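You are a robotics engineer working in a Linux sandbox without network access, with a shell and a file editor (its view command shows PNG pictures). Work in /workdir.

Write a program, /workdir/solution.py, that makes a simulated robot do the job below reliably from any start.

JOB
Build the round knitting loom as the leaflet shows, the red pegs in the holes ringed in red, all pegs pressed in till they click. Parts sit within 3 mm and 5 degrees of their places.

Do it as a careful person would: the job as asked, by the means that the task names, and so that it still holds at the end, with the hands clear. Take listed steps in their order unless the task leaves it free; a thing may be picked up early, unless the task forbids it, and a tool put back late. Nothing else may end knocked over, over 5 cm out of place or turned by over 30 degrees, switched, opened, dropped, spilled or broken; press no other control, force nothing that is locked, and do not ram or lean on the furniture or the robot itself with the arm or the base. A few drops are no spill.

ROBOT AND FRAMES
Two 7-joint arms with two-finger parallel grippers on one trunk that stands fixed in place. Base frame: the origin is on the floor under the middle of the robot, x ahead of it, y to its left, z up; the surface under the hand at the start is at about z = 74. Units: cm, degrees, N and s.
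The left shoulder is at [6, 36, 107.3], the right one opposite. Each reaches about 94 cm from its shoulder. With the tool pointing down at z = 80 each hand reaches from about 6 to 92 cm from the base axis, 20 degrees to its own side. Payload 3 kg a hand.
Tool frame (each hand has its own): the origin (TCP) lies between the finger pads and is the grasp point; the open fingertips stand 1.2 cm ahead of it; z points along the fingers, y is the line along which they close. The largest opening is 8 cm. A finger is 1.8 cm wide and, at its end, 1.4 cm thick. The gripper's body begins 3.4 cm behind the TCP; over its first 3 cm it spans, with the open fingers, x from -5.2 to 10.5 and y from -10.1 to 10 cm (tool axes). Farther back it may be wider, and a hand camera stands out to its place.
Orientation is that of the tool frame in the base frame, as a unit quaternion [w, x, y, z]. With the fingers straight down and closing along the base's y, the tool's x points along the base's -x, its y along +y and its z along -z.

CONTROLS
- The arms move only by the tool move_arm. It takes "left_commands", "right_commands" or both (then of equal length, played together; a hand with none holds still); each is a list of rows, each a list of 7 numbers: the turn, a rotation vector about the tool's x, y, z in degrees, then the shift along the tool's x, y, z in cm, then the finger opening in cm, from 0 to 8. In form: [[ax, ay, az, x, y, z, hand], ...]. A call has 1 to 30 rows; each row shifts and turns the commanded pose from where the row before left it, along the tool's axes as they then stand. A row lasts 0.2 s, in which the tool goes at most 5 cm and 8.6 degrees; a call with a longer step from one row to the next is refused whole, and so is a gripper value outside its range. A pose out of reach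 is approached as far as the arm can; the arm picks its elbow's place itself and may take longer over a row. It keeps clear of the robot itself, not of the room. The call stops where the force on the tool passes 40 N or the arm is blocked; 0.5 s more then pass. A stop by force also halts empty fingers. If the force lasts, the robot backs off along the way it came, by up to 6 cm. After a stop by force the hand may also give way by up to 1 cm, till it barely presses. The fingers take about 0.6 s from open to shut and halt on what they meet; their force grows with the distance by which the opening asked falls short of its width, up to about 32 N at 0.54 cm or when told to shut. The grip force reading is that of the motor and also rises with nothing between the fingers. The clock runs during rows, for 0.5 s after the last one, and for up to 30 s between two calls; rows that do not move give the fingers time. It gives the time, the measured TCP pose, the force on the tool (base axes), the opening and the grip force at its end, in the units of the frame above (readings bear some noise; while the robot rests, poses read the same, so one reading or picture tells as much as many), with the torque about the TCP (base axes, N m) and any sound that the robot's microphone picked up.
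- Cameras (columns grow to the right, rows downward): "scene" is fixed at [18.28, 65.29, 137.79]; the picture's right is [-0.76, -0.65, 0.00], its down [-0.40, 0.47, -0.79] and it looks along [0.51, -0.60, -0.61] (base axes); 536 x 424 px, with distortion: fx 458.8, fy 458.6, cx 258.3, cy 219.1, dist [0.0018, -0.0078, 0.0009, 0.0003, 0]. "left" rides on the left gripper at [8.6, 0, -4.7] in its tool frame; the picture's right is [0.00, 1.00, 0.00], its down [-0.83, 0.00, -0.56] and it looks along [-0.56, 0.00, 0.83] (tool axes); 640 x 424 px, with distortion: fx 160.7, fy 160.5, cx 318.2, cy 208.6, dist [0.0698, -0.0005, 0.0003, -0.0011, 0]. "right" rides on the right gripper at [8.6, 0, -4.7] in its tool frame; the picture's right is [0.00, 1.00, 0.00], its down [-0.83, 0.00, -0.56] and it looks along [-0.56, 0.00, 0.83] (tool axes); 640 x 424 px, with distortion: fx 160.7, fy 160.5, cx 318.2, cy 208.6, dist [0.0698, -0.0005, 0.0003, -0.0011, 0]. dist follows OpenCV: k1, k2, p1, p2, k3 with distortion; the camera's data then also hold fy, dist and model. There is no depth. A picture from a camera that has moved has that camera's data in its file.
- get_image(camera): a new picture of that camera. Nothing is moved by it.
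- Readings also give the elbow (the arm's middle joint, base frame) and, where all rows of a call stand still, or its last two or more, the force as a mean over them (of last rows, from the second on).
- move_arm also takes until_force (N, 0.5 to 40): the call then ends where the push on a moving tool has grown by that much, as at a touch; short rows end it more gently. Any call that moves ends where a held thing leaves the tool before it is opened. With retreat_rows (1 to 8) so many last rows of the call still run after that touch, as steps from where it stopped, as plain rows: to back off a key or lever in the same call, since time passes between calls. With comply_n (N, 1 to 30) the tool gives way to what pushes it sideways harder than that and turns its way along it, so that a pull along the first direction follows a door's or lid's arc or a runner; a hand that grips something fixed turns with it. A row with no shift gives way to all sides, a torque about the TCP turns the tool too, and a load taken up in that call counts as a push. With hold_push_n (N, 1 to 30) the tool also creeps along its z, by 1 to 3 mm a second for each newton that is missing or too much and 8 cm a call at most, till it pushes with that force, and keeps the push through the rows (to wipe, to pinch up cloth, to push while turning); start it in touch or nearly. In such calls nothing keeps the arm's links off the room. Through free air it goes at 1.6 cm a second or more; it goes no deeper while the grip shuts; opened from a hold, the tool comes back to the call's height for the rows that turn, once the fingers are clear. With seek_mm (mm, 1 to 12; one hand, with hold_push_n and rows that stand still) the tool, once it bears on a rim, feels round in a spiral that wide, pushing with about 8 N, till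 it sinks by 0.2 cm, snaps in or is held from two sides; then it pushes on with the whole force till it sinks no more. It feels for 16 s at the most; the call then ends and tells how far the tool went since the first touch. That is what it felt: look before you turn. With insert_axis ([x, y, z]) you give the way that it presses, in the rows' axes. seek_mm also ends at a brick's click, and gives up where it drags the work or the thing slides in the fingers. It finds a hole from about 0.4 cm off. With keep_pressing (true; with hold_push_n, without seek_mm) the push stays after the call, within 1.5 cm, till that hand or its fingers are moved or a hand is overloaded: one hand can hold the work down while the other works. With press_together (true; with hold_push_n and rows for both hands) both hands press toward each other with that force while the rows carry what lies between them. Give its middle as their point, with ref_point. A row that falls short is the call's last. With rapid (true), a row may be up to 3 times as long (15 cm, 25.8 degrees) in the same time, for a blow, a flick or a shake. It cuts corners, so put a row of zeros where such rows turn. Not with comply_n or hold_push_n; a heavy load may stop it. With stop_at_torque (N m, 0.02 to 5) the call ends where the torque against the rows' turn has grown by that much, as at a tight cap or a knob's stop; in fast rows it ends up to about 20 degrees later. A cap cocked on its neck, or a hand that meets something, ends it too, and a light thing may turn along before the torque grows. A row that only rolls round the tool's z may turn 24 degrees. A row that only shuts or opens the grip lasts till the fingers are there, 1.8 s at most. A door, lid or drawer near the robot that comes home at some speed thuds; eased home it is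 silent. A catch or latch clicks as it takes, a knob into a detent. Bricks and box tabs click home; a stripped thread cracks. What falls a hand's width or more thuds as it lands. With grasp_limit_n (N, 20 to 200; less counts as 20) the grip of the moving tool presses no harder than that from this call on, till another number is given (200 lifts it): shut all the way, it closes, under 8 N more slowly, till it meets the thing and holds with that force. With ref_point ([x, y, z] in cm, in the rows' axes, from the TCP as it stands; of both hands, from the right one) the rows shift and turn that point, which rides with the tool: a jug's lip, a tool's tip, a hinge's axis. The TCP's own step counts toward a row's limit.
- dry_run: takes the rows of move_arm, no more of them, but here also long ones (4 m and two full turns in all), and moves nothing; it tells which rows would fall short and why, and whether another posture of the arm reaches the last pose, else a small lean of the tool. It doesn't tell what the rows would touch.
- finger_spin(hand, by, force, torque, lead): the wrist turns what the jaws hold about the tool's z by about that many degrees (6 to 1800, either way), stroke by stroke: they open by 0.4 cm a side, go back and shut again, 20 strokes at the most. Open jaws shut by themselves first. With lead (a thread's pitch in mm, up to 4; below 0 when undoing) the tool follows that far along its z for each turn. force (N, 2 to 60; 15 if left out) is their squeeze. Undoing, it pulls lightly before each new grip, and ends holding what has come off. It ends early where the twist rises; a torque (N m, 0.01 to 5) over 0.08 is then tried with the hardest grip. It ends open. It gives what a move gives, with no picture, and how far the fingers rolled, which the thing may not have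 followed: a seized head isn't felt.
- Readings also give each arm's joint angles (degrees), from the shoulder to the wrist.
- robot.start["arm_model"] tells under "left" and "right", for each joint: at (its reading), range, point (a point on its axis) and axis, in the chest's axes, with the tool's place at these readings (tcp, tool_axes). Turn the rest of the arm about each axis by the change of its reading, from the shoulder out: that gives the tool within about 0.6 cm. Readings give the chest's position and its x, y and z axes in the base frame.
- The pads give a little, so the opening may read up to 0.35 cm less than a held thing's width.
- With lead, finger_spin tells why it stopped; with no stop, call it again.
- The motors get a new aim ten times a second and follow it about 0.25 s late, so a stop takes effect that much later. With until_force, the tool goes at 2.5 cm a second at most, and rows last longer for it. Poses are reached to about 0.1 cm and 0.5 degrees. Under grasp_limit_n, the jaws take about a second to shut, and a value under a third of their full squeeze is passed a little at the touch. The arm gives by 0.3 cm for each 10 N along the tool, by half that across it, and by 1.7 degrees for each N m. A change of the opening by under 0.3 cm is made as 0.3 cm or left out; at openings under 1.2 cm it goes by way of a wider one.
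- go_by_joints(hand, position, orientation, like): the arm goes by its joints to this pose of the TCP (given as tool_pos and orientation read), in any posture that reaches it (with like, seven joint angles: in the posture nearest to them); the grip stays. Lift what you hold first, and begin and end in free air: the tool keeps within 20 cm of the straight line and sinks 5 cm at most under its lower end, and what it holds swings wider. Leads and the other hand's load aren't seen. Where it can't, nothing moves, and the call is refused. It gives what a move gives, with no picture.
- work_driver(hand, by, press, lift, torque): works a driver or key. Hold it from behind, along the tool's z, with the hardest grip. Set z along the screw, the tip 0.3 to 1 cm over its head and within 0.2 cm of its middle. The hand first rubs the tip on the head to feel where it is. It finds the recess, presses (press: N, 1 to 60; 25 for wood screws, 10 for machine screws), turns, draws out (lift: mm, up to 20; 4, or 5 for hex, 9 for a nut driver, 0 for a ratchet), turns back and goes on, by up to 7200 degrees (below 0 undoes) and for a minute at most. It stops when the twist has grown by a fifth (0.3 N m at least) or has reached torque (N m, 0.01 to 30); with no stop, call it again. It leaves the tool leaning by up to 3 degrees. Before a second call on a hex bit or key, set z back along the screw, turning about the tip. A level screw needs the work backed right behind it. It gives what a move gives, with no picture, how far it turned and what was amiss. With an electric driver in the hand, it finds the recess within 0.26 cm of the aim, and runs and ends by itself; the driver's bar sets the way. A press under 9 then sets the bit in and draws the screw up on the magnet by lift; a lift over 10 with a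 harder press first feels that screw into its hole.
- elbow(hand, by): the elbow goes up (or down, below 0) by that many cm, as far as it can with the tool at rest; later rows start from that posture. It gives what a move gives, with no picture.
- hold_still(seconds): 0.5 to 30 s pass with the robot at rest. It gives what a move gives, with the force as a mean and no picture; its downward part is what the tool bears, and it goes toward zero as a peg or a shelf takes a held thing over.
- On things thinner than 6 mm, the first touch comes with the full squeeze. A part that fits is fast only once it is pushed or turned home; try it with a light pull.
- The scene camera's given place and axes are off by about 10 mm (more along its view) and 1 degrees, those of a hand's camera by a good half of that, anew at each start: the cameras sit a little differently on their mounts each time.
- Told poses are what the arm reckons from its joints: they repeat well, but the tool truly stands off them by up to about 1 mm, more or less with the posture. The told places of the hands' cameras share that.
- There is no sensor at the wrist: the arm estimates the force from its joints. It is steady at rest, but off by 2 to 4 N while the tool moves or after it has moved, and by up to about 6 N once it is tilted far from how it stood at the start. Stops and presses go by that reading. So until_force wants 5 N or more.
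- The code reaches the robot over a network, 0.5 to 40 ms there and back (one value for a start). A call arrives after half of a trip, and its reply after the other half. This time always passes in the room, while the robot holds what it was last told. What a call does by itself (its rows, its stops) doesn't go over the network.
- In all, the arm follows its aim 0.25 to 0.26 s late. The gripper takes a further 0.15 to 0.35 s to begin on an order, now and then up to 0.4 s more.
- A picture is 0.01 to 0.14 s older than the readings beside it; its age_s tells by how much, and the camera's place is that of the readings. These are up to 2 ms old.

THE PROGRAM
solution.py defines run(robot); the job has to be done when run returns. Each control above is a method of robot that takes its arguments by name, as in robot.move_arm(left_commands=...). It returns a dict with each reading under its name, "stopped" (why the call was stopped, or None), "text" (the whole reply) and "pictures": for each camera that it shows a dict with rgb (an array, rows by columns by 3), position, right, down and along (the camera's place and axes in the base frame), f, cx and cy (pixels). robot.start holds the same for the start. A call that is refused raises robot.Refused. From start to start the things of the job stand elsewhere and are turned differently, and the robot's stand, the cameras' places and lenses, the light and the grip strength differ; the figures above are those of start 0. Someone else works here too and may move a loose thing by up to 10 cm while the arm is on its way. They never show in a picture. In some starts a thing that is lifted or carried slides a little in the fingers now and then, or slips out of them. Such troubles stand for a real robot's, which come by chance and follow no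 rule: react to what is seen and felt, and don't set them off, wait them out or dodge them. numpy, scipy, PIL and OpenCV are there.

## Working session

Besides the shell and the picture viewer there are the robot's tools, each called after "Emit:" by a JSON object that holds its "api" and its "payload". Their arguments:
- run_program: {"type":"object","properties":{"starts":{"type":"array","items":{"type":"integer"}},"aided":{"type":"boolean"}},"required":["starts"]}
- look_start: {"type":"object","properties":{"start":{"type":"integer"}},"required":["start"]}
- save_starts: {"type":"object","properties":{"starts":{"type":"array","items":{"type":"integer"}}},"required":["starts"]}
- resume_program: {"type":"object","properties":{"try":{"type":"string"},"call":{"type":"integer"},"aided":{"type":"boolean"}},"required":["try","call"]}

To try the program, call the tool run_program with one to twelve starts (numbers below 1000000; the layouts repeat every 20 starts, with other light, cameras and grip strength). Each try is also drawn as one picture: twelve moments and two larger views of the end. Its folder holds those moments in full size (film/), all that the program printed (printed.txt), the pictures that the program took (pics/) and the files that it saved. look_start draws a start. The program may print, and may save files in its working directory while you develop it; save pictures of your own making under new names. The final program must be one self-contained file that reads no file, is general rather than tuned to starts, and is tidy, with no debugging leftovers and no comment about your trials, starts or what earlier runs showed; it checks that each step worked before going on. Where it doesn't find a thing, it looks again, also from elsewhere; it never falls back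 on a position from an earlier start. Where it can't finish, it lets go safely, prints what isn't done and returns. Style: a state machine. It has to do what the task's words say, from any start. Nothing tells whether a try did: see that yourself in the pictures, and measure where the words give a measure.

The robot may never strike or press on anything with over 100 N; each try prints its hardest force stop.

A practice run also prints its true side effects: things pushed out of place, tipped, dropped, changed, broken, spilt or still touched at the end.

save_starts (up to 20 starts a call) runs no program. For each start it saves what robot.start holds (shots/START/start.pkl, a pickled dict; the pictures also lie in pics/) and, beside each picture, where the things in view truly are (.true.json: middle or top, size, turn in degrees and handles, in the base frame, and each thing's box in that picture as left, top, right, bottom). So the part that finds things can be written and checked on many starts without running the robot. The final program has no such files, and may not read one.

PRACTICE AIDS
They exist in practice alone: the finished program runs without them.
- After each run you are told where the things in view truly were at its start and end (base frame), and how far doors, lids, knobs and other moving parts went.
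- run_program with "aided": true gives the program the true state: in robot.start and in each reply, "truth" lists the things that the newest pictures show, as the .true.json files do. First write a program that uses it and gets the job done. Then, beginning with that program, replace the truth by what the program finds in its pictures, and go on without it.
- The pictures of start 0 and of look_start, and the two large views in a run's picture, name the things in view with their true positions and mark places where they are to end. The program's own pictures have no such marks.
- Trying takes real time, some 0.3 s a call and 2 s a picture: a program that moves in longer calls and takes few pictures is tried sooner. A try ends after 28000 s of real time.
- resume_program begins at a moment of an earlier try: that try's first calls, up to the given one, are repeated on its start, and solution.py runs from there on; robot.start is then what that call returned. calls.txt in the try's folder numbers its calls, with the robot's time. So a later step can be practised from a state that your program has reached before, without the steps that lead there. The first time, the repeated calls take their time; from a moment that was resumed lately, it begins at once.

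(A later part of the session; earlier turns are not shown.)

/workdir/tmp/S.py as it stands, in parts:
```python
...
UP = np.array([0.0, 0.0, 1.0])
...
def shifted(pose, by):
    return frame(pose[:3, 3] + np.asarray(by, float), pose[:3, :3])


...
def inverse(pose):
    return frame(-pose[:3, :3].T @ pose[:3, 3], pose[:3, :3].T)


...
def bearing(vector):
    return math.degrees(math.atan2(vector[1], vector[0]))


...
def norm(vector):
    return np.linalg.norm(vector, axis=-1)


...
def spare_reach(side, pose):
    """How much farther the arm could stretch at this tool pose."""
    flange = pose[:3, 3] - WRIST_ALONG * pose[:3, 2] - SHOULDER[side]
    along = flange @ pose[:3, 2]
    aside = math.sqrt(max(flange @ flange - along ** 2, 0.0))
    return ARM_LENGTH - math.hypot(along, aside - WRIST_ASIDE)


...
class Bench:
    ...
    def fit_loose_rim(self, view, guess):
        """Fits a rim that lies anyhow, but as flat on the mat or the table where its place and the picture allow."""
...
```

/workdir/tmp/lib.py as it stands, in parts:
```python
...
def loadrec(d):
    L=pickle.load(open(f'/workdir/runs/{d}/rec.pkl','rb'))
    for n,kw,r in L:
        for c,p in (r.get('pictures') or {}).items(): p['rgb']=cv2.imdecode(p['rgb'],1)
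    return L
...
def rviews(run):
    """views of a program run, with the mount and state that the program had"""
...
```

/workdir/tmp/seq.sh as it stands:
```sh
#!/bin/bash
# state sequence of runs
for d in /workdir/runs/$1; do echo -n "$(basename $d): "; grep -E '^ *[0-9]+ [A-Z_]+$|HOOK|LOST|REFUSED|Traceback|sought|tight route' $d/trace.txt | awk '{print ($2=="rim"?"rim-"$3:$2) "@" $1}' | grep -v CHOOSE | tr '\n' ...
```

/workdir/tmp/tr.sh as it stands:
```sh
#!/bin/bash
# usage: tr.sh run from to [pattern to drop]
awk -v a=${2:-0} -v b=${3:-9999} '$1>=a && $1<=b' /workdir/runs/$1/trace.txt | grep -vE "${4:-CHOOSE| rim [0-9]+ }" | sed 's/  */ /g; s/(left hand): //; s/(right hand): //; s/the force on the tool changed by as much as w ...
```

Emit:
{"api": "run_program", "payload": {"starts": [175,184,185,186,187,188,189,190,191,192,193,194], "aided": true}}

```text
start 175: the program ran to its end; ended at 557 s after 340 calls; force stops 0; side effects: none; picture: runs/024_start175/film.png
truly, at the start (base frame, cm): loom base ring middle [67.5, 4.0, 75.4], turned -87.0 degrees; quarter rim middle [57.7, 34.2, 76.0], turned 85.0 degrees; quarter rim middle [66.9, 36.0, 76.0], turned -86.0 degrees; quarter rim middle [73.9, 36.5, 76.0], turned -86.0 degrees; quarter rim middle [80.8, 37.1, 76.0], turned -86.0 degrees; loom peg middle [65.4, -16.7, 77.9], turned -90.0 degrees; loom peg middle [70.2, -16.6, 77.9], turned -90.0 degrees; loom peg middle [75.0, -16.6, 77.9], turned -90.0 degrees; loom peg middle [79.8, -16.6, 77.9], turned -90.0 degrees; loom peg middle [79.9, -21.4, 77.9], turned -90.0 degrees; loom peg middle [65.5, -21.5, 77.9], turned -90.0 degrees; loom peg middle [70.3, -21.4, 77.9], turned -90.0 degrees; loom peg middle [75.1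, -21.4, 77.9], turned -90.0 degrees; loom peg middle [75.1, -26.2, 77.9], turned -90.0 degrees; loom peg middle [79.9, -26.2, 77.9], turned -90.0 degrees; loom peg middle [65.5, -26.3, 77.9], turned -90.0 degrees
truly, at the end (base frame, cm): loom base ring middle [64.5, 2.1, 75.4], turned -90.0 degrees; quarter rim middle [56.9, 2.2, 76.5], turned 90.0 degrees; quarter rim middle [72.0, 2.1, 76.5], turned -90.0 degrees; quarter rim middle [64.4, -5.4, 76.5], turned 180.0 degrees; quarter rim middle [64.5, 9.7, 76.5], turned 0.0 degrees; loom peg middle [69.2, 9.2, 78.2], turned -70.0 degrees; loom peg middle [57.4, -2.5, 78.2], turned -129.0 degrees; loom peg middle [69.2, -5.0, 78.1], turned 150.0 degrees; loom peg middle [71.6, 6.8, 78.2], turned -19.0 degrees; loom peg middle [71.5, -2.6, 78.2], turned -69.0 degrees; loom peg middle [59.8, 9.2, 78.1], turned -30.0 degrees; loom peg middle [56.1, 0.5, 78.2], turned -17.0 degrees; loom peg middle [66.1, -6.2, 78.1], turned -50.0 degrees; loom peg middle [59.7, -4.9, 78.2], turned -69.0 degrees; loom peg middle [72.8, 3.7, 78.2], turned -50.0 degrees; loom peg middle [62.9, 10.5, 78.2], turned -17.0 degrees
 340 Done: the loom is built.

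start 184: the program ran to its end; ended at 509 s after 320 calls; force stops 0; side effects: none; picture: runs/024_start184/film.png
truly, at the start (base frame, cm): loom base ring middle [54.6, 13.0, 75.4], turned -9.0 degrees; quarter rim middle [52.8, 43.9, 76.0], turned 89.0 degrees; quarter rim middle [62.0, 41.5, 76.0], turned -90.0 degrees; quarter rim middle [69.0, 41.5, 76.0], turned -90.0 degrees; quarter rim middle [81.4, 49.5, 75.8], turned 35.0 degrees; loom peg middle [59.4, -9.2, 77.9], turned -82.0 degrees; loom peg middle [64.2, -8.6, 77.9], turned -82.0 degrees; loom peg middle [68.9, -7.9, 77.9], turned -82.0 degrees; loom peg middle [73.7, -7.3, 77.9], turned -82.0 degrees; loom peg middle [74.3, -12.0, 77.9], turned -82.0 degrees; loom peg middle [60.1, -14.0, 77.9], turned -82.0 degrees; loom peg middle [64.8, -13.3, 77.9], turned -82.0 degrees; loom peg middle [69.6, -12.7, 77.9], turned -82.0 degrees; loom peg middle [70.2, -17.4, 77.9], turned -82.0 degrees; loom peg middle [75.0, -16.8, 77.9], turned -82.0 degrees; loom peg middle [60.7, -18.7, 77.9], turned -82.0 degrees
truly, at the end (base frame, cm): loom base ring middle [54.7, 13.0, 75.4], turned -9.0 degrees; quarter rim middle [62.2, 11.9, 76.5], turned -99.0 degrees; quarter rim middle [55.8, 20.5, 76.5], turned -9.0 degrees; quarter rim middle [53.5, 5.6, 76.5], turned 171.0 degrees; quarter rim middle [47.2, 14.2, 76.5], turned 81.0 degrees; loom peg middle [60.9, 7.3, 78.2], turned -72.0 degrees; loom peg middle [51.1, 20.8, 78.2], turned -32.0 degrees; loom peg middle [47.0, 9.5, 78.2], turned -111.0 degrees; loom peg middle [58.3, 5.3, 78.2], turned 167.0 degrees; loom peg middle [48.9, 6.8, 78.2], turned -51.0 degrees; loom peg middle [62.4, 16.6, 78.2], turned -63.0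 degrees; loom peg middle [46.2, 12.7, 78.2], turned -32.0 degrees; loom peg middle [55.0, 4.6, 78.2], turned -32.0 degrees; loom peg middle [63.2, 13.4, 78.2], turned -63.0 degrees; loom peg middle [57.6, 21.0, 78.2], turned -32.0 degrees; loom peg middle [60.4, 19.3, 78.2], turned -53.0 degrees
 320 Done: the loom is built.

start 185: the program ran to its end; ended at 563 s after 347 calls; force stops 0; side effects: none; picture: runs/024_start185/film.png
truly, at the start (base frame, cm): loom base ring middle [61.0, 10.6, 75.4], turned -49.0 degrees; quarter rim middle [52.5, 47.2, 76.0], turned -114.0 degrees; quarter rim middle [62.0, 38.8, 76.0], turned -91.0 degrees; quarter rim middle [69.0, 38.8, 76.0], turned -91.0 degrees; quarter rim middle [82.1, 42.4, 75.7], turned -13.0 degrees; loom peg middle [59.1, -10.7, 77.9], turned -92.0 degrees; loom peg middle [63.9, -10.9, 77.9], turned -92.0 degrees; loom peg middle [68.7, -11.1, 77.9], turned -92.0 degrees; loom peg middle [73.5, -11.3, 77.9], turned -92.0 degrees; loom peg middle [73.3, -16.0, 77.9], turned -92.0 degrees; loom peg middle [58.9, -15.5, 77.9], turned -92.0 degrees; loom peg middle [63.7, -15.7, 77.9], turned -92.0 degrees; loom peg middle [68.5, -15.8, 77.9], turned -92.0 degrees; loom peg middle [68.3, -20.6, 77.9], turned -92.0 degrees; loom peg middle [73.1, -20.8, 77.9], turned -92.0 degrees; loom peg middle [58.7, -20.2, 77.9], turned -92.0 degrees
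truly, at the end (base frame, cm): loom base ring middle [59.5, 9.0, 75.4], turned -51.0 degrees; quarter rim middle [64.2, 3.1, 76.5], turned -141.0 degrees; quarter rim middle [65.3, 13.7, 76.5], turned -51.0 degrees; quarter rim middle [54.7, 14.8, 76.5], turned 39.0 degrees; quarter rim middle [53.6, 4.2, 76.5], turned 129.0 degrees; loom peg middle [51.0, 8.2, 78.2], turned -73.0 degrees; loom peg middle [63.5, 1.5, 78.1], turned 137.0 degrees; loom peg middle [67.0, 13.0, 78.1], turned -52.0 degrees; loom peg middle [62.0, 17.1, 78.1], turned -92.0 degrees; loom peg middle [67.9, 9.8, 78.2], turned -73.0 degrees; loom peg middle [51.3, 11.5, 78.2], turned 58.0 degrees; loom peg middle [54.1, 2.4, 78.2], turned -52.0 degrees; loom peg middle [66.0, 3.6, 78.1], turned -92.0 degrees; loom peg middle [60.3, 0.5, 78.1], turned -72.0 degrees; loom peg middle [64.9, 15.5, 78.1], turned -42.0 degrees; loom peg middle [52.9, 14.4, 78.1], turned -132.0 degrees
 347 Done: the loom is built.

start 186: the program ran to its end; ended at 510 s after 320 calls; force stops 0; side effects: none; picture: runs/024_start186/film.png
truly, at the start (base frame, cm): loom base ring middle [62.2, -6.0, 75.4], turned -117.0 degrees; quarter rim middle [59.4, 22.8, 76.0], turned -80.0 degrees; quarter rim middle [66.3, 24.0, 76.0], turned -80.0 degrees; quarter rim middle [73.2, 25.3, 76.0], turned -80.0 degrees; quarter rim middle [80.1, 26.5, 76.0], turned -80.0 degrees; loom peg middle [65.5, -26.8, 77.9], turned -88.0 degrees; loom peg middle [70.3, -26.7, 77.9], turned -88.0 degrees; loom peg middle [75.1, -26.5, 77.9], turned -88.0 degrees; loom peg middle [79.9, -26.4, 77.9], turned -88.0 degrees; loom peg middle [80.0, -31.2, 77.9], turned -88.0 degrees; loom peg middle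 [65.7, -31.6, 77.9], turned -88.0 degrees; loom peg middle [70.5, -31.5, 77.9], turned -88.0 degrees; loom peg middle [75.2, -31.3, 77.9], turned -88.0 degrees; loom peg middle [75.4, -36.1, 77.9], turned -88.0 degrees; loom peg middle [80.2, -36.0, 77.9], turned -88.0 degrees; loom peg middle [65.8, -36.4, 77.9], turned -88.0 degrees
truly, at the end (base frame, cm): loom base ring middle [62.2, -6.1, 75.4], turned -117.0 degrees; quarter rim middle [69.0, -9.5, 76.5], turned -117.0 degrees; quarter rim middle [65.7, 0.7, 76.5], turned -27.0 degrees; quarter rim middle [58.8, -12.8, 76.5], turned 153.0 degrees; quarter rim middle [55.5, -2.7, 76.5], turned 63.0 degrees; loom peg middle [69.7, -1.9, 78.2], turned -69.0 degrees; loom peg middle [53.8, -7.1, 78.2], turned -120.0 degrees; loom peg middle [63.2, -14.5, 78.2], turned -87.0 degrees; loom peg middle [70.7, -5.1, 78.1], turned -18.0 degrees; loom peg middle [66.4, -13.5, 78.2], turned -68.0 degrees; loom peg middle [64.5, 2.1, 78.1], turned -39.0 degrees; loom peg middle [54.1, -3.8, 78.2], turned -39.0 degrees; loom peg middle [57.0, -12.8, 78.1], turned -109.0 degrees; loom peg middle [54.8, -10.2, 78.2], turned -64.0 degrees; loom peg middle [68.9, -11.3, 78.2], turned -59.0 degrees; loom peg middle [67.5, 0.6, 78.1], turned -48.0 degrees
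 320 Done: the loom is built.

start 187: the program ran to its end; ended at 573 s after 353 calls; force stops 0; side effects: none; picture: runs/024_start187/film.png
truly, at the start (base frame, cm): loom base ring middle [75.5, 6.6, 75.4], turned -116.0 degrees; quarter rim middle [62.0, 34.8, 76.0], turned -94.0 degrees; quarter rim middle [69.0, 34.3, 76.0], turned -94.0 degrees; quarter rim middle [76.0, 33.9, 76.0], turned -94.0 degrees; quarter rim middle [92.1, 37.1, 75.4], turned 37.0 degrees; loom peg middle [70.1, -16.6, 77.9], turned -96.0 degrees; loom peg middle [74.9, -17.1, 77.9], turned -96.0 degrees; loom peg middle [79.6, -17.6, 77.9], turned -96.0 degrees; loom peg middle [84.4, -18.1, 77.9], turned -96.0 degrees; loom peg middle [83.9, -22.8, 77.9], turned -96.0 degrees; loom peg middle [69.6, -21.4, 77.9], turned -96.0 degrees; loom peg middle [74.4, -21.9, 77.9], turned -96.0 degrees; loom peg middle [79.2, -22.4, 77.9], turned -96.0 degrees; loom peg middle [78.7, -27.1, 77.9], turned -96.0 degrees; loom peg middle [83.5, -27.6, 77.9], turned -96.0 degrees; loom peg middle [69.1, -26.2, 77.9], turned -96.0 degrees
truly, at the end (base frame, cm): loom base ring middle [64.7, 2.0, 75.4], turned -115.0 degrees; quarter rim middle [71.5, -1.2, 76.5], turned -115.0 degrees; quarter rim middle [67.9, 8.8, 76.5], turned -25.0 degrees; quarter rim middle [61.5, -4.9, 76.5], turned 155.0 degrees; quarter rim middle [57.9, 5.2, 76.5], turned 65.0 degrees; loom peg middle [72.0, 6.4, 78.2], turned -75.0 degrees; loom peg middle [56.3, 0.7, 78.2], turned -147.0 degrees; loom peg middle [66.0, -6.4, 78.1], turned 45.0 degrees; loom peg middle [73.1, 3.3, 78.2], turned -177.0 degrees; loom peg middle [69.1, -5.3, 78.2], turned -76.0 degrees; loom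 peg middle [63.4, 10.4, 78.2], turned -36.0 degrees; loom peg middle [56.5, 4.0, 78.2], turned -36.0 degrees; loom peg middle [62.7, -6.3, 78.2], turned -46.0 degrees; loom peg middle [57.4, -2.4, 78.2], turned -66.0 degrees; loom peg middle [73.0, -0.1, 78.2], turned -57.0 degrees; loom peg middle [66.7, 10.2, 78.2], turned -46.0 degrees
 353 Done: the loom is built.

start 188: the program ran to its end; ended at 522 s after 332 calls; force stops 0; side effects: none; picture: runs/024_start188/film.png
truly, at the start (base frame, cm): loom base ring middle [59.2, 0.5, 75.4], turned -75.0 degrees; quarter rim middle [52.1, 32.6, 76.0], turned -79.0 degrees; quarter rim middle [59.0, 33.9, 76.0], turned -79.0 degrees; quarter rim middle [65.9, 35.2, 76.0], turned -79.0 degrees; quarter rim middle [81.9, 37.9, 75.5], turned 16.0 degrees; loom peg middle [59.9, -18.6, 77.9], turned -90.0 degrees; loom peg middle [64.7, -18.5, 77.9], turned -90.0 degrees; loom peg middle [69.5, -18.5, 77.9], turned -90.0 degrees; loom peg middle [74.3, -18.5, 77.9], turned -90.0 degrees; loom peg middle [74.3, -23.3, 77.9], turned -90.0 degrees; loom peg middle [59.9, -23.4, 77.9], turned -90.0 degrees; loom peg middle [64.7, -23.3, 77.9], turned -90.0 degrees; loom peg middle [69.5, -23.3, 77.9], turned -90.0 degrees; loom peg middle [69.5, -28.1, 77.9], turned -90.0 degrees; loom peg middle [74.3, -28.1, 77.9], turned -90.0 degrees; loom peg middle [59.9, -28.2, 77.9], turned -90.0 degrees
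truly, at the end (base frame, cm): loom base ring middle [57.6, 2.6, 75.4], turned -76.0 degrees; quarter rim middle [64.9, 4.5, 76.5], turned -76.0 degrees; quarter rim middle [59.5, -4.7, 76.5], turned -166.0 degrees; quarter rim middle [55.7, 9.9, 76.5], turned 14.0 degrees; quarter rim middle [50.3, 0.7, 76.5], turned 104.0 degrees; loom peg middle [60.4, 10.6, 78.2], turned -71.0 degrees; loom peg middle [51.9, -3.7, 78.2], turned -39.0 degrees; loom peg middle [63.9, -3.1, 78.2], turned -90.0 degrees; loom peg middle [63.3, 8.9, 78.2], turned -10.0 degrees; loom peg middle [65.6, -0.2, 78.2], turned -72.0 degrees; loom peg middle [51.3, 8.3, 78.2], turned -31.0 degrees; loom peg middle [49.9, -1.1, 78.1], turned -60.0 degrees; loom peg middle [61.3, -5.1, 78.2], turned -101.0 degrees; loom peg middle [54.8, -5.4, 78.2], turned -70.0 degrees; loom peg middle [65.3, 6.3, 78.2], turned -30.0 degrees; loom peg middle [53.9, 10.3, 78.2], turned -30.0 degrees
 332 Done: the loom is built.

start 189: the program ran to its end; ended at 578 s after 349 calls; force stops 0; side effects: none; picture: runs/024_start189/film.png
truly, at the start (base frame, cm): loom base ring middle [76.4, 11.0, 75.4], turned -86.0 degrees; quarter rim middle [62.8, 33.2, 76.0], turned -94.0 degrees; quarter rim middle [72.4, 40.0, 76.0], turned -94.0 degrees; quarter rim middle [79.4, 39.4, 76.0], turned -94.0 degrees; quarter rim middle [90.0, 42.2, 76.0], turned 84.0 degrees; loom peg middle [68.6, -13.8, 77.9], turned -83.0 degrees; loom peg middle [73.4, -13.2, 77.9], turned -83.0 degrees; loom peg middle [78.2, -12.6, 77.9], turned -83.0 degrees; loom peg middle [82.9, -12.0, 77.9], turned -83.0 degrees; loom peg middle [83.5, -16.8, 77.9], turned -83.0 degrees; loom peg middle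 [69.2, -18.6, 77.9], turned -83.0 degrees; loom peg middle [74.0, -18.0, 77.9], turned -83.0 degrees; loom peg middle [78.8, -17.4, 77.9], turned -83.0 degrees; loom peg middle [79.4, -22.2, 77.9], turned -83.0 degrees; loom peg middle [84.1, -21.6, 77.9], turned -83.0 degrees; loom peg middle [69.8, -23.4, 77.9], turned -83.0 degrees
truly, at the end (base frame, cm): loom base ring middle [64.2, 2.9, 75.4], turned -91.0 degrees; quarter rim middle [64.3, 10.4, 76.5], turned -1.0 degrees; quarter rim middle [71.8, 2.8, 76.5], turned -91.0 degrees; quarter rim middle [64.1, -4.7, 76.5], turned 179.0 degrees; quarter rim middle [56.7, 3.0, 76.5], turned 89.0 degrees; loom peg middle [69.0, 9.9, 78.2], turned -63.0 degrees; loom peg middle [57.1, -1.8, 78.1], turned -122.0 degrees; loom peg middle [68.9, -4.2, 78.2], turned 157.0 degrees; loom peg middle [71.3, 7.5, 78.1], turned -143.0 degrees; loom peg middle [71.2, -1.9, 78.2], turned -74.0 degrees; loom peg middle [59.6, 10.0, 78.2], turned -33.0 degrees; loom peg middle [55.9, 1.3, 78.2], turned -43.0 degrees; loom peg middle [65.8, -5.5, 78.1], turned -54.0 degrees; loom peg middle [59.4, -4.1, 78.1], turned -63.0 degrees; loom peg middle [72.6, 4.4, 78.2], turned -42.0 degrees; loom peg middle [62.7, 11.2, 78.2], turned -53.0 degrees
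 349 Done: the loom is built.

start 190: the program ran to its end; ended at 512 s after 320 calls; force stops 0; side effects: none; picture: runs/024_start190/film.png
truly, at the start (base frame, cm): loom base ring middle [57.3, 5.3, 75.4], turned 137.0 degrees; quarter rim middle [53.5, 41.7, 76.0], turned -89.0 degrees; quarter rim middle [61.3, 33.3, 76.0], turned -92.0 degrees; quarter rim middle [68.3, 33.1, 76.0], turned -92.0 degrees; quarter rim middle [84.1, 35.3, 75.5], turned -38.0 degrees; loom peg middle [58.8, -18.3, 77.9], turned -79.0 degrees; loom peg middle [63.6, -17.3, 77.9], turned -79.0 degrees; loom peg middle [68.3, -16.4, 77.9], turned -79.0 degrees; loom peg middle [73.0, -15.4, 77.9], turned -79.0 degrees; loom peg middle [73.9, -20.2, 77.9], turned -79.0 degrees; loom peg middle [59.8, -23.0, 77.9], turned -79.0 degrees; loom peg middle [64.5, -22.0, 77.9], turned -79.0 degrees; loom peg middle [69.2, -21.1, 77.9], turned -79.0 degrees; loom peg middle [70.1, -25.8, 77.9], turned -79.0 degrees; loom peg middle [74.9, -24.9, 77.9], turned -79.0 degrees; loom peg middle [60.7, -27.7, 77.9], turned -79.0 degrees
truly, at the end (base frame, cm): loom base ring middle [57.5, 5.4, 75.4], turned 137.0 degrees; quarter rim middle [63.0, 0.2, 76.5], turned -133.0 degrees; quarter rim middle [62.7, 10.9, 76.5], turned -43.0 degrees; quarter rim middle [52.3, -0.1, 76.5], turned 137.0 degrees; quarter rim middle [52.0, 10.6, 76.5], turned 47.0 degrees; loom peg middle [55.6, 13.7, 78.2], turned -49.0 degrees; loom peg middle [56.1, -3.0, 78.2], turned 52.0 degrees; loom peg middle [64.7, 0.9, 78.1], turned -49.0 degrees; loom peg middle [62.0, 12.6, 78.2], turned -38.0 degrees; loom peg middle [65.8, 7.3, 78.1], turned -58.0 degrees; loom peg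 middle [52.6, 12.3, 78.2], turned -58.0 degrees; loom peg middle [50.6, 0.5, 78.2], turned -78.0 degrees; loom peg middle [62.4, -1.6, 78.2], turned -78.0 degrees; loom peg middle [59.4, -2.9, 78.1], turned -58.0 degrees; loom peg middle [64.4, 10.3, 78.2], turned -48.0 degrees; loom peg middle [50.3, 9.9, 78.2], turned -120.0 degrees
 320 Done: the loom is built.

start 191: the program ran to its end; ended at 551 s after 341 calls; force stops 0; side effects: none; picture: runs/024_start191/film.png
truly, at the start (base frame, cm): loom base ring middle [66.3, 5.1, 75.4], turned 27.0 degrees; quarter rim middle [56.9, 35.0, 76.0], turned -95.0 degrees; quarter rim middle [63.9, 34.4, 76.0], turned -95.0 degrees; quarter rim middle [70.9, 33.8, 76.0], turned -95.0 degrees; quarter rim middle [83.1, 41.2, 75.9], turned -56.0 degrees; loom peg middle [63.8, -16.1, 77.9], turned -86.0 degrees; loom peg middle [68.6, -15.8, 77.9], turned -86.0 degrees; loom peg middle [73.3, -15.5, 77.9], turned -86.0 degrees; loom peg middle [78.1, -15.2, 77.9], turned -86.0 degrees; loom peg middle [78.5, -20.0, 77.9], turned -86.0 degrees; loom peg middle [64.1, -20.9, 77.9], turned -86.0 degrees; loom peg middle [68.9, -20.6, 77.9], turned -86.0 degrees; loom peg middle [73.7, -20.3, 77.9], turned -86.0 degrees; loom peg middle [74.0, -25.1, 77.9], turned -86.0 degrees; loom peg middle [78.8, -24.8, 77.9], turned -86.0 degrees; loom peg middle [64.4, -25.7, 77.9], turned -86.0 degrees
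truly, at the end (base frame, cm): loom base ring middle [63.7, 3.6, 75.4], turned 27.0 degrees; quarter rim middle [67.1, -3.1, 76.5], turned -153.0 degrees; quarter rim middle [70.4, 7.0, 76.5], turned -63.0 degrees; quarter rim middle [60.2, 10.3, 76.5], turned 27.0 degrees; quarter rim middle [57.0, 0.1, 76.5], turned 117.0 degrees; loom peg middle [72.1, 2.6, 78.1], turned -77.0 degrees; loom peg middle [56.2, 7.7, 78.2], turned -126.0 degrees; loom peg middle [59.6, -3.9, 78.2], turned 54.0 degrees; loom peg middle [71.1, -0.5, 78.2], turned 144.0 degrees; loom peg middle [62.7, -4.9, 78.2], turned -67.0 degrees; loom peg middle [67.8, 11.0, 78.2], turned -26.0 degrees; loom peg middle [58.4, 10.2, 78.2], turned -47.0 degrees; loom peg middle [57.0, -1.8, 78.1], turned 43.0 degrees; loom peg middle [55.2, 4.5, 78.2], turned -57.0 degrees; loom peg middle [69.0, -3.1, 78.2], turned -46.0 degrees; loom peg middle [70.3, 8.9, 78.1], turned -56.0 degrees
 341 Done: the loom is built.

start 192: the program ran to its end; ended at 541 s after 331 calls; force stops 0; side effects: none; picture: runs/024_start192/film.png
truly, at the start (base frame, cm): loom base ring middle [60.3, 2.4, 75.4], turned 1.0 degrees; quarter rim middle [54.5, 35.7, 76.0], turned -96.0 degrees; quarter rim middle [62.1, 41.3, 76.0], turned 85.0 degrees; quarter rim middle [68.4, 34.3, 76.0], turned -96.0 degrees; quarter rim middle [82.3, 40.0, 75.7], turned 174.0 degrees; loom peg middle [60.0, -17.0, 77.9], turned -87.0 degrees; loom peg middle [64.8, -16.8, 77.9], turned -87.0 degrees; loom peg middle [69.6, -16.5, 77.9], turned -87.0 degrees; loom peg middle [74.3, -16.3, 77.9], turned -87.0 degrees; loom peg middle [74.6, -21.1, 77.9], turned -87.0 degrees; loom peg middle [60.2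, -21.8, 77.9], turned -87.0 degrees; loom peg middle [65.0, -21.6, 77.9], turned -87.0 degrees; loom peg middle [69.8, -21.3, 77.9], turned -87.0 degrees; loom peg middle [70.0, -26.1, 77.9], turned -87.0 degrees; loom peg middle [74.8, -25.9, 77.9], turned -87.0 degrees; loom peg middle [60.5, -26.6, 77.9], turned -87.0 degrees
truly, at the end (base frame, cm): loom base ring middle [60.1, 4.0, 75.4], turned 2.0 degrees; quarter rim middle [67.6, 4.3, 76.5], turned -88.0 degrees; quarter rim middle [60.4, -3.5, 76.5], turned -178.0 degrees; quarter rim middle [59.8, 11.6, 76.5], turned 2.0 degrees; quarter rim middle [52.5, 3.7, 76.5], turned 92.0 degrees; loom peg middle [67.3, -0.4, 78.2], turned -78.0 degrees; loom peg middle [55.1, 10.9, 78.2], turned -28.0 degrees; loom peg middle [53.2, -1.0, 78.1], turned -49.0 degrees; loom peg middle [65.1, -2.9, 78.1], turned 152.0 degrees; loom peg middle [55.6, -3.2, 78.1], turned -67.0 degrees; loom peg middle [67.0, 9.0, 78.2], turned -37.0 degrees; loom peg middle [58.1, 12.3, 78.2], turned -17.0 degrees; loom peg middle [51.8, 2.0, 78.2], turned -97.0 degrees; loom peg middle [52.9, 8.5, 78.2], turned -58.0 degrees; loom peg middle [62.1, -4.3, 78.1], turned -47.0 degrees; loom peg middle [68.4, 6.0, 78.2], turned -67.0 degrees
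 331 Done: the loom is built.

start 193: the program ran to its end; ended at 521 s after 324 calls; force stops 0; side effects: none; picture: runs/024_start193/film.png
truly, at the start (base frame, cm): loom base ring middle [64.4, 3.5, 75.4], turned -27.0 degrees; quarter rim middle [52.1, 36.0, 76.0], turned -91.0 degrees; quarter rim middle [59.1, 35.9, 76.0], turned -91.0 degrees; quarter rim middle [66.1, 35.8, 76.0], turned -91.0 degrees; quarter rim middle [73.1, 35.7, 76.0], turned -91.0 degrees; loom peg middle [59.5, -17.4, 77.9], turned -87.0 degrees; loom peg middle [64.3, -17.1, 77.9], turned -87.0 degrees; loom peg middle [69.1, -16.8, 77.9], turned -87.0 degrees; loom peg middle [73.9, -16.5, 77.9], turned -87.0 degrees; loom peg middle [74.2, -21.3, 77.9], turned -87.0 degrees; loom peg middle [59.8, -22.2, 77.9], turned -87.0 degrees; loom peg middle [64.6, -21.9, 77.9], turned -87.0 degrees; loom peg middle [69.4, -21.6, 77.9], turned -87.0 degrees; loom peg middle [69.7, -26.4, 77.9], turned -87.0 degrees; loom peg middle [74.5, -26.1, 77.9], turned -87.0 degrees; loom peg middle [60.1, -27.0, 77.9], turned -87.0 degrees
truly, at the end (base frame, cm): loom base ring middle [64.4, 3.4, 75.4], turned -27.0 degrees; quarter rim middle [71.2, 0.0, 76.5], turned -117.0 degrees; quarter rim middle [67.8, 10.2, 76.5], turned -27.0 degrees; quarter rim middle [61.1, -3.3, 76.5], turned 153.0 degrees; quarter rim middle [57.7, 6.8, 76.5], turned 63.0 degrees; loom peg middle [65.5, -5.0, 78.2], turned -87.0 degrees; loom peg middle [72.9, 4.5, 78.1], turned -27.0 degrees; loom peg middle [63.4, 11.9, 78.2], turned -17.0 degrees; loom peg middle [71.8, 7.6, 78.1], turned -66.0 degrees; loom peg middle [62.2, -4.8, 78.2], turned -167.0 degrees; loom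 peg middle [72.6, 1.1, 78.2], turned -56.0 degrees; loom peg middle [68.6, -4.0, 78.2], turned -67.0 degrees; loom peg middle [66.7, 11.6, 78.1], turned -36.0 degrees; loom peg middle [59.2, -3.3, 78.2], turned -107.0 degrees; loom peg middle [57.1, -0.8, 78.2], turned -57.0 degrees; loom peg middle [71.2, -1.8, 78.2], turned -46.0 degrees
 324 Done: the loom is built.

start 194: the program ran to its end; ended at 542 s after 332 calls; force stops 0; side effects: none; picture: runs/024_start194/film.png
truly, at the start (base frame, cm): loom base ring middle [63.1, 5.2, 75.4], turned 8.0 degrees; quarter rim middle [57.8, 28.5, 76.0], turned -83.0 degrees; quarter rim middle [66.7, 32.6, 76.0], turned -94.0 degrees; quarter rim middle [73.7, 32.2, 76.0], turned -94.0 degrees; quarter rim middle [84.3, 37.2, 76.0], turned -85.0 degrees; loom peg middle [65.1, -14.4, 77.9], turned -96.0 degrees; loom peg middle [69.9, -15.0, 77.9], turned -96.0 degrees; loom peg middle [74.6, -15.5, 77.9], turned -96.0 degrees; loom peg middle [79.4, -16.0, 77.9], turned -96.0 degrees; loom peg middle [78.9, -20.8, 77.9], turned -96.0 degrees; loom peg middle [64.6, -19.2, 77.9], turned -96.0 degrees; loom peg middle [69.3, -19.7, 77.9], turned -96.0 degrees; loom peg middle [74.1, -20.3, 77.9], turned -96.0 degrees; loom peg middle [73.6, -25.1, 77.9], turned -96.0 degrees; loom peg middle [78.3, -25.6, 77.9], turned -96.0 degrees; loom peg middle [64.0, -24.0, 77.9], turned -96.0 degrees
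truly, at the end (base frame, cm): loom base ring middle [61.4, 6.9, 75.4], turned 5.0 degrees; quarter rim middle [68.9, 7.6, 76.5], turned -85.0 degrees; quarter rim middle [62.1, -0.6, 76.5], turned -175.0 degrees; quarter rim middle [60.7, 14.4, 76.5], turned 5.0 degrees; quarter rim middle [53.9, 6.2, 76.5], turned 95.0 degrees; loom peg middle [65.5, 14.4, 78.2], turned -77.0 degrees; loom peg middle [56.1, 13.5, 78.2], turned -28.0 degrees; loom peg middle [54.8, 1.5, 78.2], turned -46.0 degrees; loom peg middle [66.8, 0.3, 78.1], turned 145.0 degrees; loom peg middle [57.4, -0.6, 78.2], turned -77.0 degrees; loom peg middle [68.0, 12.2, 78.2], turned -37.0 degrees; loom peg middle [59.0, 15.0, 78.2], turned -67.0 degrees; loom peg middle [53.3, 4.5, 78.2], turned -107.0 degrees; loom peg middle [53.9, 10.9, 78.2], turned -57.0 degrees; loom peg middle [63.8, -1.3, 78.2], turned -146.0 degrees; loom peg middle [69.6, 9.3, 78.1], turned -76.0 degrees
 332 Done: the loom is built.
```

```bash
cd /workdir; tmp/seq.sh '024_*' | cut -c1-330; cat runs/024_*/trace.txt | grep 'held rim' | awk '{print $4}' | sort | uniq -c | tr '\n' ' '; cat runs/024_*/trace.txt | grep -E 'rim height' | awk '{printf "%s ", $4}'; echo; cat runs/024_*/trace.txt | grep -E 'tight route|missed' | head
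```

```text
024_start175: .. R* PICK_RIM@38 FIND_RIMS@45 R* rim-sought@63 R* .. P* end  340 Done: the loom is built.
024_start184: .. R* .. P* sought@116 P* sought@159 P* end  320 Done: the loom is built.
024_start185: .. R* rim-sought@69 FIND_LOOM@73 FIND_RIMS@75 R* .. P* end  347 Done: the loom is built.
024_start186: .. R* .. P* sought@117 P* end  320 Done: the loom is built.
024_start187: .. R* PICK_RIM@81 LAY_RIM@86 R* .. P* sought@204 P* end  353 Done: the loom is built.
024_start188: .. R* .. P* sought@168 P* sought@183 P* end  332 Done: the loom is built.
024_start189: .. R* rim-sought@78 PICK_RIM@82 LAY_RIM@87 R* .. P* end  349 Done: the loom is built.
024_start190: .. R* .. P* end  320 Done: the loom is built.
024_start191: .. R* PICK_RIM@71 FIND_RIMS@76 R* .. P* sought@136 P* end  341 Done: the loom is built.
024_start192: .. R* rim-sought@61 R* .. P* end  331 Done: the loom is built.
024_start193: .. R* .. P* sought@188 P* sought@259 P* end  324 Done: the loom is built.
024_start194: .. R* rim-sought@95 SLIDE_LOOM@99 FIND_PEGS@99 P* sought@113 P* sought@142 P* sought@213 P* end  332 Done: the loom is built.
      1 3       8 5     137 6 0.05 0.91 0.45 0.05 0.05 0.03 0.07 0.03 0.04 0.02 0.85 0.04 0.14 0.02 0.05 0.06 0.04 -0.03 0.08 0.1 0.08 0.08 0.07 0.07 0.06 0.03 0.79 0.03 0.05 0.1 0.07 0.01 0.05 0.04 0.03 0.02 0.05 0.88 0.01 0.06 -0.02 -0.05 0.01 0.13 0.11 0.05 0.04 0.92 
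 339    travel missed [ 38.  -51.1 102. ] [ 38.2 -51.2 101.8]
 108    travel missed [ 38.   51.1 102. ] [ 37.8  51.1 101.8]
```

View /workdir/runs/024_start175/film.png

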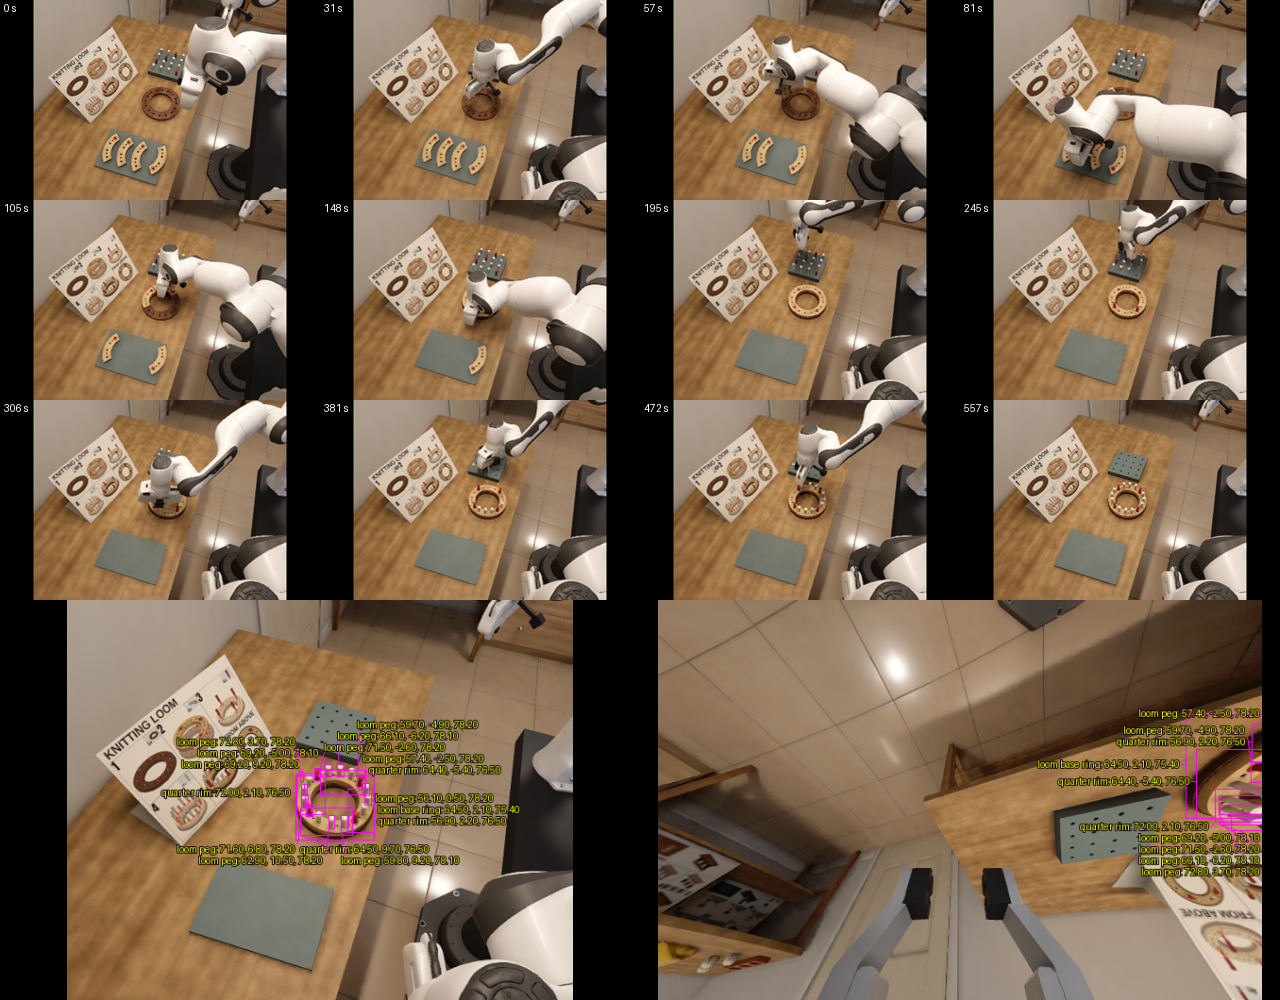

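```bash
cd /workdir && tmp/tr.sh 024_start175 38 46 'CHOOSE| rim 0 '; echo; tmp/tr.sh 024_start191 71 77 'CHOOSE| rim 0 '; echo; tmp/tr.sh 024_start185 62 76 'CHOOSE| rim 0 '; echo;  grep -hB2 ' sought' runs/024_*/trace.txt | grep -E 'entered|sought' | grep -v rim | sed 's/  */ /g' | paste - - | cut -c1-130
```

```text
 38 follow 17 / 17 [67.5 4.15 75.68] 92.6
 38 rim seated 6 [0.01 0.05 0.03] 0.08
 38 PICK_RIM
 38 plan rim 0.7
 40 rim at 6 [74.81 36.78 76.8 ] [0. 0. 1.] 4 grip 0.0 [-0. 0. -0.1] [ 0. -0. 0.]
 43 gripped 0.0 [ 0.1 0.1 -0.7] [-0. -0.03 0.01]
 45 FIND_RIMS

 71 follow 21 / 22 [66.31 5.07 75.61] 27.4
 71 rim seated 6 [-0. 0.01 -0.1 ] 0.12
 71 PICK_RIM
 71 plan rim 1.5
 73 rim at 6 [84.09 41.63 76.45] [ 0.22 -0.04 0.98] 35 grip 1.0 [-0. 0. 0.] [-8. 0. 0.]
 76 FIND_RIMS

 62 SEAT_RIM
 65 held rim 5 [-0.02, -0.02, -0.05, 0.15, 0.02, 0.1]
 65 follow 13 / 14 [61.04 10.47 75.69] 129.3
 67 held rim 5 [0.01, 0.01, 0.01, 0.02, 0.19, -0.03]
 67 follow 3 / 4 [60.89 10.54 75.64] 129.8
 68 stopped left row 17 the force on the tool changed by as much as [55.67 17.11 78.11] [-0.5 1.1 -1.2] 3.87
 68 rim height 0.85 [-0.5 1.1 -1.2] [0.07 0.04]
 69 rim sought -0.08 [ 4.7 -4.6 5.7] [0.14 0.69]
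 73 follow 0 / 22 [61.04 10.47 75.7 ] 129.3
 73 rim seated 0 [0. 0. 0.] 0.0
 73 FIND_LOOM
 75 find loom 1.07 60.4827287259099 10.186601551878399 127.75377088980653
 75 follow 16 / 20 [60.41 10.1 75.73] 128.3
 75 FIND_RIMS

 115 entered 2.1 [-2.3 2.4 -0.7]	 116 sought 0.78 [-1.3 2.5 0.3] [0.03 0.05]
 158 entered 2.21 [-1.9 3.1 0.8]	 159 sought 0.81 [-2.1 1.1 1.8] [-0.02 -0.05]
 116 entered 2.2 [-0.9 -0.2 -0.7]	 117 sought 0.8 [-0.8 -0.7 0. ] [0.03 0.05]
 203 entered 2.33 [-0.4 -2. 0.4]	 204 sought 0.79 [ 0.9 -2.1 0.5] [ 0.09 -0.04]
 167 entered 2.19 [ 1.4 -0.1 -0.5]	 168 sought 0.79 [1.6 0.3 1. ] [-0.01 -0.02]
 182 entered 2.19 [ 0.9 -0.4 0.6]	 183 sought 0.84 [ 1.4 -0.3 1.9] [ 0.1 -0.02]
 135 entered 2.22 [-0.2 -0.5 -0.1]	 136 sought 0.85 [0. 0.6 0. ] [-0.05 -0.04]
 187 entered 2.18 [ 0.5 -1. 1.7]	 188 sought 0.77 [ 0.6 -0.6 2.1] [ 0.01 -0.03]
 258 entered 2.12 [-0.5 0.7 2.2]	 259 sought 0.73 [0.2 1.2 2. ] [-0.02 -0.07]
 112 entered 2.13 [ 0.3 -1. -0.3]	 113 sought 0.81 [-0.9 0.3 -0.7] [-0.02 -0.02]
 141 entered 2.32 [-1.3 -0.8 -1. ]	 142 sought 0.81 [2.2 0.2 0.5] [-0.06 -0.14]
 212 entered 1.73 [-1. -3.3 0.7]	 213 sought 0.79 [ 2.4 -1.8 0.2] [-0.02 -0.11]
```

```bash
cd /workdir/tmp && python - <<'E'
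from lib import *
for run,a,b,near in (('024_start175',40,48,(74,36)),('024_start191',73,79,(83,41))):
    L=loadrec(run)
    for i in range(a,b):
        n,kw,r=L[i]
        print(run[-3:],i,n[:4],r.get('left_tool_pos'),r.get('left_ft_force'),[(t['centre'],t['yaw'],t['tilt']) for t in r.get('truth') or [] if t['name']=='quarter rim' and norm(np.array(t['centre'][:2])-near)<8])
print(L[75][2]['text'][-520:-200])
E
```

```text
175 40 get_ None None [([73.9, 36.5, 76.0], -86.0, 0), ([80.8, 37.1, 76.0], -86.0, 0)]
175 41 move [74.78, 36.8, 79.36] [-0.9, -2.8, -1.2] [([67.5, 35.5, 76.0], -84.0, 0), ([80.8, 37.1, 76.0], -86.0, 0)]
175 42 move [74.79, 36.75, 76.68] [-3.7, -1.5, -1.6] [([67.5, 35.5, 76.0], -84.0, 0), ([80.8, 37.1, 76.0], -86.0, 0)]
175 43 move [74.78, 36.75, 76.71] [0.1, 0.1, -0.7] [([67.5, 35.5, 76.0], -84.0, 0), ([80.8, 37.1, 76.0], -86.0, 0)]
175 44 move [74.79, 36.75, 76.71] [0.1, 0.1, -0.7] [([67.5, 35.5, 76.0], -84.0, 0), ([80.8, 37.1, 76.0], -86.0, 0)]
175 45 move [74.8, 36.74, 81.86] [-0.6, -3.0, -1.0] [([67.5, 35.5, 76.0], -84.0, 0), ([80.8, 37.1, 76.0], -86.0, 0)]
175 46 move [68.65, 36.03, 87.59] [1.6, -1.2, -2.4] [([67.5, 35.5, 76.0], -84.0, 0), ([80.8, 37.1, 76.0], -86.0, 0)]
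175 47 get_ None None [([67.5, 35.5, 76.0], -84.0, 0), ([80.8, 37.1, 76.0], -86.0, 0)]
191 73 get_ None None [([83.1, 41.2, 75.9], -56.0, 14)]
191 74 move [84.32, 41.48, 80.97] [1.1, -0.8, -0.8] [([83.1, 41.2, 75.9], -56.0, 14)]
191 75 move [84.12, 41.49, 80.07] [0.3, -0.7, -0.7] [([83.1, 41.2, 75.9], -56.0, 14)]
191 76 move [84.43, 41.4, 82.57] [-0.6, -0.6, -0.2] [([83.1, 41.2, 75.9], -56.0, 14)]
191 77 move [65.4, 34.38, 87.64] [0.7, -0.1, 0.0] [([83.1, 41.2, 75.9], -56.0, 14)]
191 78 get_ None None [([83.1, 41.2, 75.9], -56.0, 14)]
w 3: the arm is stretched; short by 0.5 cm and 1.0 degrees)
right_tool_pos: [37.98, -51.13, 101.93]
right_orientation: [0.0, 0.172, 0.985, 0.0]
right_ft_force: [-0.9, 0.8, 0.2]
right_torque: [-0.15, -0.2, 0.1]
right_finger_gap: 8.01
right_grasp_force: 0.0
right_joint angles: [-3.0, -33.5, -22.5, 156.9, -14.9, 55.5, 6.3
```

```bash
cd /workdir/tmp && python - <<'E'
from lib import *
V=rviews('024_start191'); v=V[73]
noted=v.bench.loose_rims[0]; rim,a=v.bench.fit_loose_rim(v,noted)
g=inverse(noted)@shifted(v.tool,-6.5*UP)
for r in (noted,rim): print(r[:3,3],r[:3,2],bearing(r[:,0]),[round(spare_reach('left',shifted(r@g,h*UP)),2) for h in (0,2,5)])
E
cd ..; tmp/tr.sh 024_start191 76 92 'CHOOSE| rim 0 '
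```

```text
[83.98 41.52 76.71] [0.09 0.07 0.99] 25.95450862442228 [0.81, 1.06, 1.32]
[84.09 41.63 76.45] [ 0.22 -0.04  0.98] 35.39688222241812 [-1.24, -1.02, -0.79]
 76 FIND_RIMS
 80 PICK_RIM
 80 plan rim 2.5
 82 rim at 6 [84.1 41.63 76.48] [ 0.21 -0.04 0.98] 35 grip 2.0 [-0. 0. 0.1] [-16. 0. 0.]
 85 gripped 3.87 [ 0.8 0. -0.6] [ 0.01 -0.02 -0. ]
 86 held rim 6 [0.04, 0.0, -0.03, 0.86, -0.36, 0.96]
 87 SEAT_RIM
 91 held rim 6 [0.03, 0.02, -0.02, -0.19, 0.73, -0.19]
 91 follow 12 / 14 [66.29 5.05 75.7 ] 27.4
```

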